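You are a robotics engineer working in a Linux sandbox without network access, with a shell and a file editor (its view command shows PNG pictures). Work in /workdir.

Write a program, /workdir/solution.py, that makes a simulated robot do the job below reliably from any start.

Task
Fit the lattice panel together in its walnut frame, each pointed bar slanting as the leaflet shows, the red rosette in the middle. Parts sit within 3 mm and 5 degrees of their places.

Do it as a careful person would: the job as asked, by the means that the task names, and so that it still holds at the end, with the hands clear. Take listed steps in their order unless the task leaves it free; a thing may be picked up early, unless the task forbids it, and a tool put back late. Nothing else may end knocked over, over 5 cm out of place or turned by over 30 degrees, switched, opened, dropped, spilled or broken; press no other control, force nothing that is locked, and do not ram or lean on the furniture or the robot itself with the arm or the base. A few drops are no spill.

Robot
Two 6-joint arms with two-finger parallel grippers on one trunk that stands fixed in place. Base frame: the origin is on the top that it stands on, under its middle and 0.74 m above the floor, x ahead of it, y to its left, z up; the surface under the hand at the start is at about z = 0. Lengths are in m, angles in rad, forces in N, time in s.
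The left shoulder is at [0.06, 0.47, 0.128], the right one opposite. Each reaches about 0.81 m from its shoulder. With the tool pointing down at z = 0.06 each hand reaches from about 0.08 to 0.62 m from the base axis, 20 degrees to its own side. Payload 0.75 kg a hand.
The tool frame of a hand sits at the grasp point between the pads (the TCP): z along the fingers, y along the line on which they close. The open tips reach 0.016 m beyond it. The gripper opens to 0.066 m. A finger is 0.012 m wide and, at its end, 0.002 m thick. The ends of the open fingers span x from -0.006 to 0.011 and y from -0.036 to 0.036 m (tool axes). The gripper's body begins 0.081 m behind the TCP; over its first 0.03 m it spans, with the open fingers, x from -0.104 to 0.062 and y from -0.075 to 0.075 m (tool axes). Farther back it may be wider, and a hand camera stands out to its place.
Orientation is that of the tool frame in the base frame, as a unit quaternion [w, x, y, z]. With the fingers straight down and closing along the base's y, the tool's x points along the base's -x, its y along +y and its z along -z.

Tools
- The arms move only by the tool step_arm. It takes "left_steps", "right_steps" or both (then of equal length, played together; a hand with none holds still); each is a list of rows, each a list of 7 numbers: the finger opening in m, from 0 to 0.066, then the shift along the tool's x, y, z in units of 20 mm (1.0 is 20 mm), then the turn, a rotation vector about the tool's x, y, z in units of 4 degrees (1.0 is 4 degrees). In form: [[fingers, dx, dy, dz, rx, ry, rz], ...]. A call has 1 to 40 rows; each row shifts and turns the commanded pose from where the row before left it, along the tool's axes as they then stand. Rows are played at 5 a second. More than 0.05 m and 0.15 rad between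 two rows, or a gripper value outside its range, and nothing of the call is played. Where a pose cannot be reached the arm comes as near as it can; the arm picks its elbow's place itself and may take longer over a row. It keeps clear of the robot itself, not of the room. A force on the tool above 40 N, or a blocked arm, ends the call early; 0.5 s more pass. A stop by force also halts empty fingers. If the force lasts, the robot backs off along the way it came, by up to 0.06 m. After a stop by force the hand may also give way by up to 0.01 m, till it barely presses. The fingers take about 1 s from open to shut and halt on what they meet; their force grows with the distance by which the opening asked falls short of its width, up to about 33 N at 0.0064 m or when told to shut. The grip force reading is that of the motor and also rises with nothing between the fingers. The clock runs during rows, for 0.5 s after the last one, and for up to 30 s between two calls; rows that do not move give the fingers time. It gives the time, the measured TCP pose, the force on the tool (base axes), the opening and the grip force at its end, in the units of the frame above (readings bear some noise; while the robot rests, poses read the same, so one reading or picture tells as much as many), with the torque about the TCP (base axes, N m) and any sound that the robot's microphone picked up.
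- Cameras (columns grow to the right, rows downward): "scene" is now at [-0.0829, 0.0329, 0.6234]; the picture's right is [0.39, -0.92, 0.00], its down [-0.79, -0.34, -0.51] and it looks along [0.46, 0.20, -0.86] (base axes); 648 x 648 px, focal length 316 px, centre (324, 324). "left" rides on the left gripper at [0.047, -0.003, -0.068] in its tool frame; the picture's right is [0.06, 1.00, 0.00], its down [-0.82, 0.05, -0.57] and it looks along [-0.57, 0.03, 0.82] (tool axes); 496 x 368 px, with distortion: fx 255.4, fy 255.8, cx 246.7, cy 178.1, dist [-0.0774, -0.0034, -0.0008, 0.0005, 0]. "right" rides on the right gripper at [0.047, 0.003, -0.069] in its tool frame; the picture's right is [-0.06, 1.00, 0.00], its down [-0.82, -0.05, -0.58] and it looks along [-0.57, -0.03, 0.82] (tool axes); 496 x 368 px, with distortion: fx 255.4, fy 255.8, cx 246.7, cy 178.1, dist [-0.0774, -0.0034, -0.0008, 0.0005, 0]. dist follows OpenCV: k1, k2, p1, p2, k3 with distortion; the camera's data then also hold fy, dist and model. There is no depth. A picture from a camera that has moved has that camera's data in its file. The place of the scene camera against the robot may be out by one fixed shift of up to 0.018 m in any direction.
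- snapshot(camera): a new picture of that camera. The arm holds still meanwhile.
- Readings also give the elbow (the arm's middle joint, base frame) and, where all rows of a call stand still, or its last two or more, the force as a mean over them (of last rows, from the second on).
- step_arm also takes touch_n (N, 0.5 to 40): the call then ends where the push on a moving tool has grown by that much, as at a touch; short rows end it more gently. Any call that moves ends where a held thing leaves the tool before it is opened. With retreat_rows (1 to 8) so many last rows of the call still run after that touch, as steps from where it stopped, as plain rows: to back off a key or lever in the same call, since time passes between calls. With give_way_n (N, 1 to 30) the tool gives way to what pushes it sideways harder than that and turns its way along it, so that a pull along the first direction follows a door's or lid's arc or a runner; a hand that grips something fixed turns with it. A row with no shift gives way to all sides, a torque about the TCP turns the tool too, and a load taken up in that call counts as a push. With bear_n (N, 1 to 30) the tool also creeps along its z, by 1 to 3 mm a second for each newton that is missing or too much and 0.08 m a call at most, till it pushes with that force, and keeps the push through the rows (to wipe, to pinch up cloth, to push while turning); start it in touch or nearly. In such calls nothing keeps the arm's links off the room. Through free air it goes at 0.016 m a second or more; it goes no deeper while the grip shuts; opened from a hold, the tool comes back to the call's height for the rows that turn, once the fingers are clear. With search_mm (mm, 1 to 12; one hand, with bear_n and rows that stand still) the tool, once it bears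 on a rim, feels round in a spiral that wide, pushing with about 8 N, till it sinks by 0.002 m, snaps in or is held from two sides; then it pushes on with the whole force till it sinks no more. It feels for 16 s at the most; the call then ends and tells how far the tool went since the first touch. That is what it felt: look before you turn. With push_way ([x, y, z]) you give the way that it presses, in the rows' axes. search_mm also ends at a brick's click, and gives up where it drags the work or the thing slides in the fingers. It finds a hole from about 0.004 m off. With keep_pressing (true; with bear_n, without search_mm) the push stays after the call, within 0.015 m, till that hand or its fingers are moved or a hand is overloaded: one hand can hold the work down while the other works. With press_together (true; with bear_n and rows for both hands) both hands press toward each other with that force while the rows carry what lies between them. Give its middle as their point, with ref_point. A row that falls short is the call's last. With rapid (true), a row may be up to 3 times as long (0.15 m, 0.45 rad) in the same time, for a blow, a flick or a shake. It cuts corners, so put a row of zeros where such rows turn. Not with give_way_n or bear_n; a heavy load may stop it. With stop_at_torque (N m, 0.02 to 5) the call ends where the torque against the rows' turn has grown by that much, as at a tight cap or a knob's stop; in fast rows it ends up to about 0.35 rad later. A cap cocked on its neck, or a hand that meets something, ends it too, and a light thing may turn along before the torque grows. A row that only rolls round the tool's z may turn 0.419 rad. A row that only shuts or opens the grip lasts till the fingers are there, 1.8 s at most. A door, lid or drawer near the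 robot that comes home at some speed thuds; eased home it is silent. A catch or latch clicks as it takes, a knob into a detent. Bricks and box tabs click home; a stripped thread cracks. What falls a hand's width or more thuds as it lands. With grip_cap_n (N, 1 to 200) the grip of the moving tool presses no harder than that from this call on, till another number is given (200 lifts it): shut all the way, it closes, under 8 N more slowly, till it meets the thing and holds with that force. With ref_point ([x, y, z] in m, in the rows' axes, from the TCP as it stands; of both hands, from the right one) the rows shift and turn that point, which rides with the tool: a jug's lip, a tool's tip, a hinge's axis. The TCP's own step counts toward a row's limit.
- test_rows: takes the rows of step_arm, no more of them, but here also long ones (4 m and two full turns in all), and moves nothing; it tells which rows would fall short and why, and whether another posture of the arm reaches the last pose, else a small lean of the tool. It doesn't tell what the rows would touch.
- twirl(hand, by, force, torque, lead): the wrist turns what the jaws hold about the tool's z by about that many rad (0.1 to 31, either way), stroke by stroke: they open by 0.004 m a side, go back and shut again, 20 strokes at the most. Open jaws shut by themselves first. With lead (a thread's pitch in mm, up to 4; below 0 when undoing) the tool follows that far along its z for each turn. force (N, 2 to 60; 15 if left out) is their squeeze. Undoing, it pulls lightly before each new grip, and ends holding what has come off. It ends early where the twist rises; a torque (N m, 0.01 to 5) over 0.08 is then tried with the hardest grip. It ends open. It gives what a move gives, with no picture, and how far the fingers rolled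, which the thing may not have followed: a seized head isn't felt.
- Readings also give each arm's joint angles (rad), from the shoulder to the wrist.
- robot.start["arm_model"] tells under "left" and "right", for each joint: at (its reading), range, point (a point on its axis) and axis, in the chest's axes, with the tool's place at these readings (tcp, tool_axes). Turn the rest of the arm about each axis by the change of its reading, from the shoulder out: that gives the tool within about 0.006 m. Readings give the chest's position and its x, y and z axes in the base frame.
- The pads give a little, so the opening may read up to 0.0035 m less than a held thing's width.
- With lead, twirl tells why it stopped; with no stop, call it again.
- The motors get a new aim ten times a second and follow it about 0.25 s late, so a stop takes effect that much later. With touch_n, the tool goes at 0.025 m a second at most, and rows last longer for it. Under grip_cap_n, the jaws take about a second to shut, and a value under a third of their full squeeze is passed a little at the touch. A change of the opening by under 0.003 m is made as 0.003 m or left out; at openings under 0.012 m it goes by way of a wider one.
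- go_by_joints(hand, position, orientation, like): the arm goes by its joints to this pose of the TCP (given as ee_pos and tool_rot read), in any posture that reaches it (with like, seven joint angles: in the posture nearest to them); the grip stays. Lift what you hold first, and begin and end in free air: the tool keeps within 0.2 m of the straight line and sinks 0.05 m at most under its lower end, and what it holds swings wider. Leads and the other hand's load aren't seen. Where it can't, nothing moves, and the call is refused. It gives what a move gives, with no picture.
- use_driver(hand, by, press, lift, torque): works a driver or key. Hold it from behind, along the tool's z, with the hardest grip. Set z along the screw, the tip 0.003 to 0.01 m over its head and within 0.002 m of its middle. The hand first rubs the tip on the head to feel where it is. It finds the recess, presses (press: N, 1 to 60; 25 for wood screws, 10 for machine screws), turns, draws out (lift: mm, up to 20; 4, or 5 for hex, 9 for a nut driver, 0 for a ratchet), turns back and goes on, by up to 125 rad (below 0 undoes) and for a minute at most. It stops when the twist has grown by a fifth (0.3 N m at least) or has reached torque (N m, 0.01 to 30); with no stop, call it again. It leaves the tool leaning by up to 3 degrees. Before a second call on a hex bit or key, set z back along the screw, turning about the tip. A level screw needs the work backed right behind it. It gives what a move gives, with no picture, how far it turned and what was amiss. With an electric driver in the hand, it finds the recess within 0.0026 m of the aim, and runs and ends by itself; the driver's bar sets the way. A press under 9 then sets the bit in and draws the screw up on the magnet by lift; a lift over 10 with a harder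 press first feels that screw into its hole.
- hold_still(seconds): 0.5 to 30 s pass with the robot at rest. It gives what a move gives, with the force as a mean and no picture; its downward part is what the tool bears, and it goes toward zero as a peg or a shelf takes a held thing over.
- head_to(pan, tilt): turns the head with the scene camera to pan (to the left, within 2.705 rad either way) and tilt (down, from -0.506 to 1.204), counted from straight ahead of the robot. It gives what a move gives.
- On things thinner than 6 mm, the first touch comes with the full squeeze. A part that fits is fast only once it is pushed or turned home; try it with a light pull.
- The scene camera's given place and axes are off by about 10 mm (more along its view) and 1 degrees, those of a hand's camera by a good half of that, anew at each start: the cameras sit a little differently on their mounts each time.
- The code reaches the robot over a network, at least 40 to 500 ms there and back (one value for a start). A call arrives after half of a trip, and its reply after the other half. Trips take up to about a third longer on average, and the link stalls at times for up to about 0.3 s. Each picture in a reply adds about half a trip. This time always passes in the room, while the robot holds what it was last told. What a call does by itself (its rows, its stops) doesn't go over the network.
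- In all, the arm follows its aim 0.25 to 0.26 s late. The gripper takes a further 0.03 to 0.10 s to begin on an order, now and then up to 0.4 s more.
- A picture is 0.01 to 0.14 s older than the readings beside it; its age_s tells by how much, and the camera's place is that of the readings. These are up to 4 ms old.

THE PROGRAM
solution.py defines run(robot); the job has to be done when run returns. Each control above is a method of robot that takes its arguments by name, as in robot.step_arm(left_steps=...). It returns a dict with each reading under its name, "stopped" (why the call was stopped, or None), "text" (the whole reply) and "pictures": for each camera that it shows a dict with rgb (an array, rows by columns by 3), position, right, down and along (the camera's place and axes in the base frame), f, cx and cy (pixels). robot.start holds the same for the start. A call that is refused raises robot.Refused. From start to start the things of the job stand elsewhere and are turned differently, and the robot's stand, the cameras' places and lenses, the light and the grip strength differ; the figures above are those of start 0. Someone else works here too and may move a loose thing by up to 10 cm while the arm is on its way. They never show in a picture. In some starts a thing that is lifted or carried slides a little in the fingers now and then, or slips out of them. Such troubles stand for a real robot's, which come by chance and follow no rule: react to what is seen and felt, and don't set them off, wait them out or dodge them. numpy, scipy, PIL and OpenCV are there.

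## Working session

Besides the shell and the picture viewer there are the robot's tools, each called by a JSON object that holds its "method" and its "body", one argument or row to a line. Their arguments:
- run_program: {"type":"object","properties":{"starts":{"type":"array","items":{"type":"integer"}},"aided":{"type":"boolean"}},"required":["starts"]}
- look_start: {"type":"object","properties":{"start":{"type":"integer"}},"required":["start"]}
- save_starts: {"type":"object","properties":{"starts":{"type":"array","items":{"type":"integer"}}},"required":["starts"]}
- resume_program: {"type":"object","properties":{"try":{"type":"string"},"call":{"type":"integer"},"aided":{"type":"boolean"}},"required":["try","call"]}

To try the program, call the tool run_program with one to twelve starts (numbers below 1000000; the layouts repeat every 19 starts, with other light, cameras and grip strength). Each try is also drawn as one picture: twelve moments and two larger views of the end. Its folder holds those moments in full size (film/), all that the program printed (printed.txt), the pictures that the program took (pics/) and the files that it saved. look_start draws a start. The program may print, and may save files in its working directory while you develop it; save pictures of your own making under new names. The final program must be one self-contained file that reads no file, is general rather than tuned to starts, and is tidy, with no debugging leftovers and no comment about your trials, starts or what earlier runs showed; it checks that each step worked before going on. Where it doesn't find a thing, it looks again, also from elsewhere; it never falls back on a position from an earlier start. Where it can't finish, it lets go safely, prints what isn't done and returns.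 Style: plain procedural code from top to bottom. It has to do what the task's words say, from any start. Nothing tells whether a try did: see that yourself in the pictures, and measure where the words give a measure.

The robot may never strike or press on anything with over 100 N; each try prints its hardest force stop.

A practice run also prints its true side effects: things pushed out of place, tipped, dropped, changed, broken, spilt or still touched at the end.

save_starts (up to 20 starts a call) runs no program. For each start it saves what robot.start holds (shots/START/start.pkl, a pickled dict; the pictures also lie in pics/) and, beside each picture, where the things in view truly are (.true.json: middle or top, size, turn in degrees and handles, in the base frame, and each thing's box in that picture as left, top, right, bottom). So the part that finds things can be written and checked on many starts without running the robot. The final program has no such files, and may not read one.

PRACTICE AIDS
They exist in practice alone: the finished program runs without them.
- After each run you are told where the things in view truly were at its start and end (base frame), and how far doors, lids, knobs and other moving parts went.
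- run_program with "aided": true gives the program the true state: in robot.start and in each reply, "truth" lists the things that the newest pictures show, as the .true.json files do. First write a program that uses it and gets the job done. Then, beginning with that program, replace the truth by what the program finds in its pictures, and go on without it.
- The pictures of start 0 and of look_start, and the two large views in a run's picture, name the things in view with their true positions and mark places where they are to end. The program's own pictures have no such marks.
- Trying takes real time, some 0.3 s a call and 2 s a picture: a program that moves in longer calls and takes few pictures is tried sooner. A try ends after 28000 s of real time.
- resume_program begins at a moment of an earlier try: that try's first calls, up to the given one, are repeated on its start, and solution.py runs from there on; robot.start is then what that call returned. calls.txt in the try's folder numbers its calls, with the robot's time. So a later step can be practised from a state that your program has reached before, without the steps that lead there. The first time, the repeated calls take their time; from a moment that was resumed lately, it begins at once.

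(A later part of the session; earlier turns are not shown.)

```bash
cd /workdir; ls; wc -l src/*; cat build.py
```

```text
brief.py
build.py
cal.pkl
data
dbg.py
dev.py
e1.py
e2.py
e3.py
e4.py
e5.py
e6.py
e7.py
e8_tail.py
explib.py
fits.pkl
kin.py
mont.py
old
pics
replay.py
rows.py
rp1.out
rp2.out
rpj.py
runs
shots
solution.py
src
start0
t1.out
t1.py
t10.py
t11.py
t12.out
t12.py
t13.py
t14.py
t15.py
t16.py
t17.py
t18.py
t19.py
t2.py
t20.py
t21.py
t22.py
t23.py
t24.py
t24a.out
t24b.out
t25.py
t26.py
t27.py
t28.py
t3.py
t30.py
t31.py
t32.py
t33.py
t34.py
t35.py
t35a.out
t35b.out
t36.py
t4.py
t5.py
t6.py
t7.py
t8.py
t9.py
v
  350 src/a_vision.py
  124 src/b_find.py
  289 src/c_arm.py
  177 src/d_survey.py
  113 src/e_plan.py
  409 src/f_place.py
  309 src/vis0.py
   85 src/x_debug.py
 1856 total
import sys, re
final = len(sys.argv) > 1 and sys.argv[1] == 'final'
names = 'a_vision b_find c_arm d_survey e_plan f_place'.split() + ([] if final else ['x_debug'])
s = ''.join(open('src/%s.py' % f).read() for f in names)
drop = '#D' if final else '#F'
s = ''.join(l.replace('  #F', '') for l in s.splitlines(True) if not l.rstrip().endswith(drop))
open(sys.argv[2] if len(sys.argv) > 2 else 'solution.py', 'w').write(s)
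compile(s, 'solution.py', 'exec')
```

```bash
cd /workdir; cat src/a_vision.py
```

```text
import cv2
import numpy as np
from scipy.optimize import least_squares, linear_sum_assignment
from scipy.spatial.transform import Rotation

MAT, FELT, WALNUT, MAPLE, OAK, RED, BLACK, WHITE, ANY, NOT_RED = range(10)
# per material: mean and spread of ln(R/G), ln(B/G) and ln(brightness / the mat's brightness)
COLOURS = np.array([
    [-0.14, -0.125, -0.15, 0.045, 0.045, 0.40],
    [-0.13, 0.19, -0.55, 0.06, 0.08, 0.35],
    [0.25, -0.15, -0.55, 0.075, 0.07, 0.55],
    [0.04, -0.17, 0.30, 0.05, 0.065, 0.30],
    [0.18, -0.46, -0.05, 0.07, 0.11, 0.42],
    [0.85, -0.25, -0.45, 0.28, 0.16, 0.50],
    [-0.02, -0.02, -1.30, 0.05, 0.06, 0.45],
    [-0.02, 0.00, 0.25, 0.04, 0.045, 0.35]])
# per material: how readily it passes for each of them in glare or deep shade
ALIKE = np.float32([
    [1.0, 0.2, 0.0, 0.0, 0.0, 0.0, 0.3, 0.1],
    [0.1, 1.0, 0.0, 0.0, 0.0, 0.0, 0.8, 0.0],
    [0.0, 0.0, 1.0, 0.0, 0.1, 0.1, 0.2, 0.0],
    [0.0, 0.0, 0.1, 1.0, 0.3, 0.0, 0.0, 0.9],
    [0.0, 0.0, 0.4, 0.4, 1.0, 0.0, 0.0, 0.1],
    [0.0, 0.0, 0.1, 0.0, 0.0, 1.0, 0.0, 0.0],
    [0.0, 0.0, 0.0, 0.0, 0.0, 0.0, 1.0, 0.0],
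    [0.0, 0.0, 0.0, 0.0, 0.0, 0.0, 0.0, 1.0],
    [0.8, 0.8, 0.8, 0.8, 0.8, 0.8, 0.8, 0.8],
    [0.9, 0.9, 0.9, 0.9, 0.9, 0.0, 0.9, 0.9]])
LINE = 10


def turn(v):
    return cv2.Rodrigues(np.array(v, float))[0]


def turn_of(R):
    return Rotation.from_matrix(R).as_rotvec()


def squared(axes):
    return Rotation.from_matrix(np.array(axes).T).as_matrix()


def placed(p, R=None):
    T = np.eye(4)
    T[:3, 3] = p
    if R is not None:
        T[:3, :3] = R
    return T


def flat(x, y, z, yaw):
    return placed([x, y, z], turn([0, 0, yaw]))


def yaw_of(T):
    return np.arctan2(T[1, 0], T[0, 0])


def wrapped(angle, period=2 * np.pi):
    return (angle + period / 2) % period - period / 2


def inv(T):
    return placed(-T[:3, :3].T @ T[:3, 3], T[:3, :3].T)


def apply(T, P):
    return np.asarray(P, float) @ T[:3, :3].T + T[:3, 3]


def twist(d):
    return placed(d[:3], turn(d[3:]))


def twist_of(T):
    return np.r_[T[:3, 3], turn_of(T[:3, :3])]


def prism(outline, z0, z1, material):
    """A convex upright prism as planes (normal, offset); the outline runs anticlockwise."""
    a = np.array(outline, float)
    d = np.roll(a, -1, 0) - a
    n = np.c_[d[:, 1], -d[:, 0]] / np.linalg.norm(d, axis=1)[:, None]
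    planes = np.c_[n, np.zeros(len(a)), (n * a).sum(1)]
    return np.vstack([planes, [0, 0, 1, z1], [0, 0, -1, -z0]]), material


def box(x0, x1, y0, y1, z0, z1, material):
    return prism([(x0, y0), (x1, y0), (x1, y1), (x0, y1)], z0, z1, material)


def rim(outline, z, closed=True):
    pts = [(x, y, z) for x, y in outline]
    return list(zip(pts, pts[1:] + pts[:1] if closed else pts[1:]))


def posts(outline, z0, z1):
    return [((x, y, z0), (x, y, z1)) for x, y in outline]


def shape(solids, edges, spacing=0.002):
    """A model to track: its solids and points spread along its edges."""
    points, tangents, ids = [], [], []
    for k, (a, b) in enumerate(edges):
        a, b = np.array(a, float), np.array(b, float)
        length = np.linalg.norm(b - a)
        n = max(2, round(length / spacing)) if length > 0.003 else 1
        points.append(a + (b - a) * ((np.arange(n) + 0.5) / n)[:, None])
        tangents.append(np.tile((b - a) / n, (n, 1)))
        ids += [k] * n
    return dict(solids=solids, points=np.vstack(points), tangents=np.vstack(tangents), ids=np.array(ids), edges=edges)


def frame_shape(OUT=0.1077, IN=0.09215, POCKET=0.0971, SLOT=0.0045, PITCH=0.032, TOP=0.022, FLOOR=0.0063):
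    solids, edges = [box(-IN, IN, -IN, IN, 0, FLOOR, FELT)], []
    line = [(IN, -IN)]
    for c in (-PITCH, PITCH):
        line += [(IN, c - SLOT), (POCKET, c - SLOT), (POCKET, c + SLOT), (IN, c + SLOT)]
    line.append((IN, IN))
    for k in range(4):
        Q = turn([0, 0, k * np.pi / 2])
        side = [box(POCKET, OUT, -OUT, OUT, 0, TOP, WALNUT), box(IN, POCKET, -IN, IN, 0, FLOOR, FELT)]
        for a, b in ((-POCKET, -PITCH - SLOT), (-PITCH + SLOT, PITCH - SLOT), (PITCH + SLOT, POCKET)):
            side.append(box(IN, POCKET, a, b, 0, TOP, WALNUT))
        solids += [(np.c_[p[:, :3] @ Q.T, p[:, 3]], m) for p, m in side]
        outer = [(OUT, -OUT), (OUT, OUT)]
        lines = rim(line, TOP, False) + rim(line, FLOOR, False) + posts(line[1:-1], FLOOR, TOP)
        lines += rim(outer, TOP, False) + posts(outer[:1], 0, TOP)
        edges += [(Q @ a, Q @ b) for a, b in lines]
    return shape(solids, edges)


def strip_shape(notch_up, L=0.0965, W=0.004, H=0.009, PITCH=0.032, NOTCH=0.0048):
    s = 1 if notch_up else -1
    solids = [box(-L, L, -W, W, *sorted((0, -s * H)), MAPLE)]
    profile = [(-L, -s * H), (-L, s * H)]
    for a, b in ((-L, -PITCH - NOTCH), (-PITCH + NOTCH, PITCH - NOTCH), (PITCH + NOTCH, L)):
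        solids.append(box(a, b, -W, W, *sorted((0, s * H)), MAPLE))
    for c in (-PITCH, PITCH):
        profile += [(c - NOTCH, s * H), (c - NOTCH, 0), (c + NOTCH, 0), (c + NOTCH, s * H)]
    profile += [(L, s * H), (L, -s * H)]
    edges = [((x, -W, z), (x, W, z)) for x, z in profile if abs(x) == L]
    for y in (-W, W):
        pts = [(x, y, z) for x, z in profile]
        edges += list(zip(pts, pts[1:] + pts[:1]))
    return shape(solids, edges)


def bar_shape(L=0.039, W=0.004, H=0.009, TIP=0.0043):
    outline = [(-L, 0), (TIP - L, -W), (L - TIP, -W), (L, 0), (L - TIP, W), (TIP - L, W)]
    return shape([prism(outline, -H, H, OAK)], rim(outline, H) + rim(outline, -H) + posts(outline, -H, H), 0.0015)


def rosette_shape(R=0.0275, H=0.013):
    ring = [(R * np.cos(a), R * np.sin(a)) for a in np.arange(48) * np.pi / 24]
    return shape([prism(ring, -H, H, RED)], rim(ring, H) + rim(ring, -H))


def colour_features(rgb):
    ln = np.log(rgb + 8)
    return np.stack([ln[..., 0] - ln[..., 1], ln[..., 2] - ln[..., 1], np.log(rgb.mean(-1) + 8)], -1)


def mat_colour(features):
    """The colour features of the green mat in a picture, or None if it shows too little of it."""
    F = features[::2, ::2].reshape(-1, 3)
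    F = F[(F[:, 0] < -0.03) & (F[:, 1] < 0.0) & (F[:, 0] + F[:, 1] < -0.14) & (F[:, 2] > 4.0)]
    if len(F) < 1500:
        return None
    return np.r_[np.median(F[:, :2], 0), np.percentile(F[:, 2], 70)]


def camera_pose(pic):
    return placed(pic['position'], squared([pic['right'], pic['down'], pic['along']]))


def make_view(pic, mat=None):
    """A picture freed of distortion, with the likelihood of each material at each pixel."""
    rgb = pic['rgb'].astype(np.float32)
    f, cx, cy = pic['f'], pic['cx'] - 0.5, pic['cy'] - 0.5
    valid = np.ones(rgb.shape[:2], np.uint8)
    if 'dist' in pic:
        K = np.array([[f, 0, cx], [0, pic['fy'], cy], [0, 0, 1]])
        cx, cy, size = cx + 35, cy + 25, (rgb.shape[1] + 70, rgb.shape[0] + 50)
        maps = cv2.initUndistortRectifyMap(K, np.array(pic['dist'], float), None,
                                           np.array([[f, 0, cx], [0, f, cy], [0, 0, 1]]), size, cv2.CV_32FC1)
        rgb = np.clip(cv2.remap(rgb, *maps, cv2.INTER_CUBIC), 0, 255)
        valid = cv2.erode(cv2.remap(valid, *maps, cv2.INTER_NEAREST), np.ones((5, 5), np.uint8))
    features = colour_features(cv2.GaussianBlur(rgb, (0, 0), 0.9))
    seen = mat_colour(features)
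    mat = seen if seen is not None else mat if mat is not None else np.r_[COLOURS[MAT, :2], 5.0]
    F = (features - (mat - [*COLOURS[MAT, :2], 0])).astype(np.float32)
    grain = (2.0 / np.exp(features[..., 2]))[..., None] ** 2 * np.float32([1, 1, 0])
    score = []
    for c in COLOURS.astype(np.float32):
        var = c[3:] ** 2 + grain
        score.append(-3.5 * np.log1p(((F - c[:3]) ** 2 / var).sum(-1) / 4) - 0.5 * np.log(var[..., 0] * var[..., 1] * var[..., 2]))
    score = np.exp(np.stack(score, -1))
    likely = score / score.sum(-1, keepdims=True) * valid[..., None]
    return dict(rgb=rgb, likely=likely.astype(np.float32), fingers=np.zeros_like(valid), f=f, c=np.array([cx, cy]), mat=mat, T=camera_pose(pic))


def pixels(view, P):
    X = apply(inv(view['T']), P)
    return X[..., :2] / np.maximum(X[..., 2:], 1e-3) * view['f'] + view['c']


def rays(view, uv):
    d = np.concatenate([(uv - view['c']) / view['f'], np.ones(uv.shape[:-1] + (1,))], -1) @ view['T'][:3, :3].T
    return d / np.linalg.norm(d, axis=-1, keepdims=True)


def on_plane(view, uv, z):
    d = rays(view, np.asarray(uv, float))
    return view['T'][:3, 3] + d * ((z - view['T'][2, 3]) / np.minimum(d[..., 2], -1e-3))[..., None]


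def sample(image, uv):
    uv = uv.astype(np.float32)
    flat_uv = uv.reshape(-1, uv.shape[-2], 2)
    parts = [cv2.remap(np.ascontiguousarray(image[..., k:k + 4]), flat_uv, None, cv2.INTER_LINEAR) for k in range(0, image.shape[2], 4)]
    return np.concatenate([p.reshape(uv.shape[:-1] + (-1,)) for p in parts], -1)


def cast(bodies, origin, dirs):
    """Distance, material and surface normal of what each ray meets first; the mat if nothing else."""
    dist = np.full(len(dirs), 9.0)
    material = np.full(len(dirs), MAT)
    normal = np.tile([0, 0, 1.0], (len(dirs), 1))
    for body in bodies:
        R = body['T'][:3, :3]
        o, d = (origin - body['T'][:3, 3]) @ R, dirs @ R
        radius = np.linalg.norm(body['shape']['points'], axis=1).max() + 0.003
        near = np.flatnonzero(o @ o - (d @ o) ** 2 < radius ** 2)
        d = d[near].T
        for planes, m in body['shape']['solids']:
            slope = planes[:, :3] @ d
            t = (planes[:, 3] - planes[:, :3] @ o)[:, None] / np.where(slope == 0, 1e-12, slope)
            entering = np.where(slope < 0, t, -9)
            t0 = entering.max(0, initial=-9)
            hit = (t0 > 0) & (t0 < np.where(slope < 0, 9, t).min(0, initial=9)) & (t0 < dist[near] - 1e-6)
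            k = near[hit]
            dist[k], material[k] = t0[hit], m
            normal[k] = planes[entering[:, hit].argmax(0), :3] @ R.T
    return dist, material, normal


def visible_edges(view, bodies):
    """The models' edge points that the view should show, with the materials on their two sides."""
    tracked = [k for k, b in enumerate(bodies) if 'sigma' in b]
    owner = np.concatenate([np.full(len(bodies[k]['shape']['points']), k) for k in tracked])
    local = np.vstack([bodies[k]['shape']['points'] for k in tracked])
    ids = np.concatenate([bodies[k]['shape']['ids'] for k in tracked])
    P = np.vstack([apply(bodies[k]['T'], bodies[k]['shape']['points']) for k in tracked])
    step = np.vstack([bodies[k]['shape']['tangents'] @ bodies[k]['T'][:3, :3].T for k in tracked])
    uv = pixels(view, P)
    along = pixels(view, P + step) - uv
    span = np.linalg.norm(along, axis=1)
    h, w = view['fingers'].shape
    origin = view['T'][:3, 3]
    ok = (uv > 3).all(1) & (uv < [w - 4, h - 4]).all(1) & ((P - origin) @ view['T'][:3, 2] > 0.02) & (span > 0.3)
    k = np.flatnonzero(ok)
    held = np.array([b.get('held', False) for b in bodies])[owner]
    k = k[held[k] | (view['fingers'][uv[k, 1].astype(int), uv[k, 0].astype(int)] == 0)]
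    k = k[cast(bodies, origin, rays(view, uv[k]))[0] > np.linalg.norm(P[k] - origin, axis=1) - 4e-4]
    n = np.c_[-along[k, 1], along[k, 0]] / span[k, None]
    probes = uv[k, None] + n[:, None] * np.array([-3, -0.4, 0.4, 3])[:, None]
    _, material, normal = cast(bodies, origin, rays(view, probes).reshape(-1, 3))
    material, up = material.reshape(-1, 4), normal[:, 2].reshape(-1, 4) > 0.7
    own = np.array([b['shape']['solids'][0][1] for b in bodies])[owner[k]]
    behind = (held[k] | (own == RED))[:, None] & (material != own[:, None])
    material, up = np.where(behind, np.where(own == RED, NOT_RED, ANY)[:, None], material), up | behind
    plain = (material[:, 0] == material[:, 1]) & (material[:, 2] == material[:, 3])
    sharp = (up[:, 0] == up[:, 1]) & (up[:, 2] == up[:, 3])
    good = plain & ((material[:, 1] != material[:, 2]) | (sharp & (up[:, 1] != up[:, 2])))
    weight = np.minimum(span[k] / 4, 1) * np.where(sharp, 1, 0.15)
    k = k[good]
    return dict(owner=owner[k], local=local[k], uv=uv[k], n=n[good], a=material[good, 1], b=material[good, 2],
                rising=np.where(up[good, 2], 1, -1), weight=weight[good], line=np.unique(owner[k] * 1000 + ids[k], return_inverse=True)[1])


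def find_edges(view, e, reach):
    """For each expected edge point, the offset in pixels to the real edge, whether there is one, and whether a finger hides it."""
    s = np.arange(-reach - 4, reach + 4.1, 0.5)
    uv = e['uv'][:, None] + e['n'][:, None] * s[:, None]
    side = np.c_[e['n'][:, 1], -e['n'][:, 0]][:, None]
    rgb = (sample(view['rgb'], uv - side) + sample(view['rgb'], uv) + sample(view['rgb'], uv + side)) / 3
    likely = sample(view['likely'], uv)
    rows = np.arange(len(uv))
    pa, pb = (np.einsum('nsm,nm->ns', likely, ALIKE[e[k]]) for k in 'ab')
    match = np.sqrt((pa[:, :-16] + pa[:, 3:-13]) * (pb[:, 16:] + pb[:, 13:-3])) / 2
    change = (rgb[:, 10:-6] - rgb[:, 6:-10]) / np.sqrt(rgb[:, 8:-8].mean(-1, keepdims=True) + 20)
    same = e['a'] == e['b']
    brighter = change.sum(-1) * e['rising'][:, None] / 1.7
    strength = np.where(same[:, None], np.maximum(brighter, -0.7 * brighter), np.linalg.norm(change, axis=-1))
    score = match * np.minimum(strength, 1 + 0.2 * strength) * (1 - 0.35 * (s[8:-8] / reach) ** 2)
    best = score.argmax(1)
    found = (match[rows, best] > 0.4) & (strength[rows, best] > np.where(same, 1.2, 0.9)) & (best > 0) & (best < score.shape[1] - 1)
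    window = rgb[rows[:, None], best[:, None] + np.arange(2, 15)]
    towards = window[:, -3:].mean(1) - window[:, :3].mean(1)
    slope = np.maximum((np.diff(window, axis=1) * towards[:, None]).sum(-1), 0) ** 2 + 1e-9
    offset = s[8:-8][best] + (slope * np.arange(-2.75, 2.8, 0.5)).sum(1) / slope.sum(1)
    middle = likely[:, len(s) // 2 - 5:len(s) // 2 + 6]
    hidden = (middle[..., BLACK] + 1 - middle.sum(-1)).max(1) > 0.5
    return offset, found, hidden


def fit(view, bodies, reaches=(12, 6, 3, 2)):
    """Moves the bodies, each within its sigma, until their edges lie on the picture's. Those that ride also move with the first.
    Each gets its support: the share of its edges in sight that were met."""
    sigma = np.concatenate([b.get('sigma', np.zeros(6)) for b in bodies])
    rides = np.array([b.get('rides', False) for b in bodies])
    pivots = [placed(b.get('pivot', np.zeros(3))) for b in bodies]
    x, free = np.zeros(len(sigma)), sigma > 0
    for b in bodies:
        b.update(support=0.0, met=0.0, shown=0.0)
    for reach in reaches:
        e = visible_edges(view, bodies)
        if len(e['uv']) < 5:
            return None
        offset, found, hidden = find_edges(view, e, reach)
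        target = e['uv'] + e['n'] * offset[:, None]
        trust = found * e['weight'] / (1 + np.bincount(e['line'], found * e['weight'])[e['line']] / LINE)
        for tolerance in (reach, reach * 0.6, reach * 0.35, reach * 0.25):
            Ts = inv(view['T']) @ np.array([b['T'] for b in bodies])
            X = np.einsum('nij,nj->ni', Ts[e['owner'], :3, :3], e['local']) + Ts[e['owner'], :3, 3]
            error = ((target - X[:, :2] / X[:, 2:] * view['f'] - view['c']) * e['n']).sum(1)
            g = view['f'] / X[:, 2:] * np.c_[e['n'], -(e['n'] * X[:, :2]).sum(1) / X[:, 2]]
            J = np.zeros((len(X), len(sigma)))
            for k, T in enumerate(Ts @ pivots):
                moved = (e['owner'] == k) | (rides[e['owner']] & (k == 0))
                J[moved, 6 * k:6 * k + 6] = np.c_[g[moved] @ T[:3, :3], np.cross(X[moved] - T[:3, 3], g[moved]) @ T[:3, :3]]
            J = J[:, free] * sigma[free]
            weight = trust / (1 + (error / tolerance) ** 2) ** 2 / (0.35 + 0.1 * reach) ** 2
            H = J.T @ (J * weight[:, None]) + np.eye(free.sum())
            d = np.zeros(len(sigma))
            d[free] = np.linalg.solve(H, J.T @ (weight * error) - x[free] / sigma[free]) * sigma[free]
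            x += d
            carry = bodies[0]['T'] @ twist(d[:6]) @ inv(bodies[0]['T'])
            for k, b in enumerate(bodies):
                b['T'] = (carry @ b['T'] if rides[k] else b['T']) @ pivots[k] @ twist(d[6 * k:6 * k + 6]) @ inv(pivots[k])
    e.update(error=error, found=found, good=found & (np.abs(error) < 1.1), hidden=hidden)
    cov = np.zeros((len(sigma), len(sigma)))
    cov[np.ix_(free, free)] = np.linalg.inv(H) * np.outer(sigma[free], sigma[free])
    for k, b in enumerate(bodies):
        weight = e['weight'] * (e['owner'] == k) / (1 + np.bincount(e['line'], e['weight'])[e['line']] / LINE)
        met, shown = weight[e['good']].sum(), weight[e['good'] | ~hidden].sum()
        b.update(met=met, shown=shown, support=met / (shown + 0.3), cov=cov[6 * k:6 * k + 6, 6 * k:6 * k + 6])
    return e
```

```bash
cd /workdir; cat src/b_find.py
```

```text
# ---------------------------------------------------------------- finding things

SHAPES = dict(frame=frame_shape(), lower=strip_shape(True), upper=strip_shape(False), bar=bar_shape(), rosette=rosette_shape())
# per kind: materials, half length, half width and height
OUTLINES = dict(frame=([WALNUT], 0.1077, 0.1077, 0.022), strip=([MAPLE, WHITE], 0.0965, 0.004, 0.018),
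                bar=([OAK], 0.037, 0.004, 0.018), rosette=([RED], 0.0275, 0.0275, 0.026))
SORT = dict(frame='frame', strip='strip', lower='strip', upper='strip', bar='bar', rosette='rosette')
LEAN = 0.364
TABLE = (np.array([0.33, 0.0]), np.array([0.36, 0.8]))


def table_grid(centre, half, cell):
    xs, ys = (c + np.arange(-h, h + cell / 2, cell) for c, h in zip(centre, np.broadcast_to(half, 2)))
    return np.stack(np.meshgrid(xs, ys, 0.0, indexing='ij'), -1)[:, :, 0]


def seen_at(view, P):
    """The likelihood of each material where the view shows these points; all zero outside the picture."""
    ahead = (P - view['T'][:3, 3]) @ view['T'][:3, 2] > 0.02
    return sample(view['likely'], np.where(ahead[..., None], pixels(view, P), -9))


def outline_masks(kind, yaw, cell):
    """From above: the inside of a thing, a band along its sides and the spots beyond its ends."""
    _, length, width, _ = OUTLINES[kind]
    n = int(np.ceil((np.hypot(length, width) + 0.014) / cell))
    x, y = np.meshgrid(np.arange(-n, n + 1) * cell, np.arange(-n, n + 1) * cell, indexing='ij')
    u, v = np.abs(x * np.cos(yaw) + y * np.sin(yaw)), np.abs(y * np.cos(yaw) - x * np.sin(yaw))
    if kind == 'frame':
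        off = np.abs(np.maximum(u, v) - 0.1) - 0.0077
    elif kind == 'rosette':
        off = np.hypot(u, v) - length
    else:
        off = np.maximum(u - length, v - width)
    band = (off > 0.005) & (off < 0.011)
    masks = [off < -0.001, band, band & (v < width) if width < length else band]
    return [m.astype(np.float32) / m.sum() for m in masks]


def find_things(view, kind, centre, half, cell, least=0.5):
    """Places (score, pose) where the view shows a thing of this kind standing on the table, the best first."""
    materials, length, width, height = OUTLINES[kind]
    grid = table_grid(centre, np.add(half, length), cell)
    levels = np.stack([seen_at(view, grid + [0, 0, height * k]) for k in (0.3 if kind == 'frame' else 0.15, 0.5, 0.85)])
    hidden = 1 - levels.sum(-1) + levels[..., BLACK]
    solid = (levels[..., materials].sum(-1) + 0.45 * hidden).min(0)
    ground = (levels[..., MAT] + levels[..., FELT] + 0.45 * hidden).max(0)
    beside = solid if kind == 'frame' else (solid + 1 - ground) / 2
    yaws = np.radians(dict(frame=np.arange(-45, 45, 3), strip=np.arange(-90, 90, 2.5), bar=np.arange(-90, 90, 6), rosette=[0])[kind])
    scores = []
    for yaw in yaws:
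        inside, band, ends = outline_masks(kind, yaw, cell)
        scores.append(cv2.filter2D(solid, -1, inside - 0.3 * ends, borderType=cv2.BORDER_CONSTANT) - 0.8 * cv2.filter2D(beside, -1, band))
    scores = np.array(scores)
    best, which = scores.max(0), scores.argmax(0)
    best[(np.abs(grid[..., :2] - centre) > half).any(-1)] = 0
    found = []
    while best.max() > least and len(found) < 12:
        at = np.unravel_index(best.argmax(), best.shape)
        T = flat(*grid[at][:2], 0 if kind == 'frame' else height / 2, yaws[which[at]])
        found.append((best[at], T))
        best[(np.abs(apply(inv(T), grid)[..., :2]) < [length + 0.012, width + 0.009]).all(-1)] = 0
    return found


def find_easels(views):
    """For each y of the table, the x from which on a leaflet or the wall stands on it, leaning back."""
    grid = table_grid(*TABLE, 0.004)
    covered = np.zeros(grid.shape[:2], np.uint8)
    for view in views:
        levels = np.stack([seen_at(view, grid + [LEAN * z, 0, z]) for z in np.arange(0.002, 0.16, 0.013)])
        paper = levels[..., MAPLE] + levels[..., WHITE]
        here = (paper[0] > 0.5) & (paper.mean(0) > 0.3) & (levels[..., MAT].max(0) < 0.5) & (grid[..., 0] > 0.3)
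        covered |= cv2.morphologyEx(here.astype(np.uint8), cv2.MORPH_OPEN, np.ones((1, 9), np.uint8))
    covered[-1] = 1
    foot = covered.argmax(0)
    foot = cv2.morphologyEx(foot.astype(np.uint8)[None], cv2.MORPH_OPEN, np.ones((1, 25), np.uint8))[0]
    free = (np.arange(len(grid))[:, None] < foot).astype(np.uint8)
    distance = (cv2.distanceTransform(free, cv2.DIST_L2, 5) - cv2.distanceTransform(1 - free, cv2.DIST_L2, 5)) * 0.004
    return dict(y=grid[0, :, 1], x=grid[foot, 0, 0], corner=grid[0, 0, :2], distance=distance)


def easel_distance(easels, P):
    cells = np.rint((np.stack([P[..., 0] - LEAN * P[..., 2], P[..., 1]], -1) - easels['corner']) / 0.004).astype(int)
    cells = np.clip(cells, 0, np.array(easels['distance'].shape) - 1)
    return np.maximum(easels['distance'][cells[..., 0], cells[..., 1]], P[..., 2] - 0.28)


def read_slants(view, easels):
    """The leaflet's view from above: per cell, row by row, how clearly its bar rises (+) or falls (-) to the right."""
    ys, zs = np.arange(0.7, -0.5, -0.001), np.arange(0.2, -0.02, -0.001)
    foot = np.interp(ys, easels['y'], cv2.medianBlur(easels['x'].astype(np.float32)[None], 5)[0])
    uv = pixels(view, np.stack(np.broadcast_arrays(foot + LEAN * zs[:, None], ys, zs[:, None]), -1))
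    red = sample(view['likely'], uv)[..., RED]
    light = sample(view['rgb'], uv).mean(-1)
    paper = cv2.morphologyEx(cv2.blur(light, (5, 5)), cv2.MORPH_CLOSE, np.ones((125, 125), np.uint8))
    panel, fullest = None, 0.85
    for share in (0.4, 0.5, 0.6, 0.7):
        dark = np.zeros(light.shape, np.uint8)
        outlines = cv2.findContours((light < share * paper).astype(np.uint8), cv2.RETR_LIST, cv2.CHAIN_APPROX_NONE)[0]
        for outline in outlines:
            if max(cv2.boundingRect(outline)[2:]) < 170:
                cv2.fillPoly(dark, [outline], 1)
        dark = cv2.morphologyEx(dark, cv2.MORPH_OPEN, np.ones((17, 17), np.uint8))
        for contour in cv2.findContours(dark, cv2.RETR_EXTERNAL, cv2.CHAIN_APPROX_NONE)[0]:
            (u, v), size, angle = cv2.minAreaRect(contour)
            full = cv2.contourArea(contour) / (size[0] * size[1] + 1)
            square = 70 < min(size) and max(size) < min(135, 1.25 * min(size)) and abs(wrapped(angle, 90)) < 8
            if square and full > fullest and red[int(v), int(u)] > 0.4:
                panel, fullest = contour[:, 0], full
    if panel is None:
        return None
    rim_px = uv[panel[:, 1], panel[:, 0]].astype(np.float32)
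    corners = rim_px[[(panel @ d).argmax() for d in ([-1, -1], [1, -1], [1, 1], [-1, 1])]]
    centre = corners.mean(0)
    corners = centre + (corners - centre) * np.sqrt(cv2.contourArea(rim_px) / cv2.contourArea(corners))
    to_picture = cv2.getPerspectiveTransform(np.float32([[-1, -1], [1, -1], [1, 1], [-1, 1]]) * np.float32(0.1077), np.float32(corners))
    steps = np.r_[-0.02:-0.007:6j, 0.007:0.02:6j]
    cells = np.array([(c, r) for r in (-0.064, 0, 0.064) for c in (-0.064, 0, 0.064)])
    lines = cells[:, None, None] + np.array([[1, -1], [1, 1]])[:, None] * steps[:, None]
    wood = sample(view['rgb'], cv2.perspectiveTransform(lines.reshape(-1, len(steps), 2), to_picture))[..., 0].reshape(9, 2, -1).mean(-1)
    return np.log((wood[:, 0] + 1) / (wood[:, 1] + 1)).reshape(3, 3)
```

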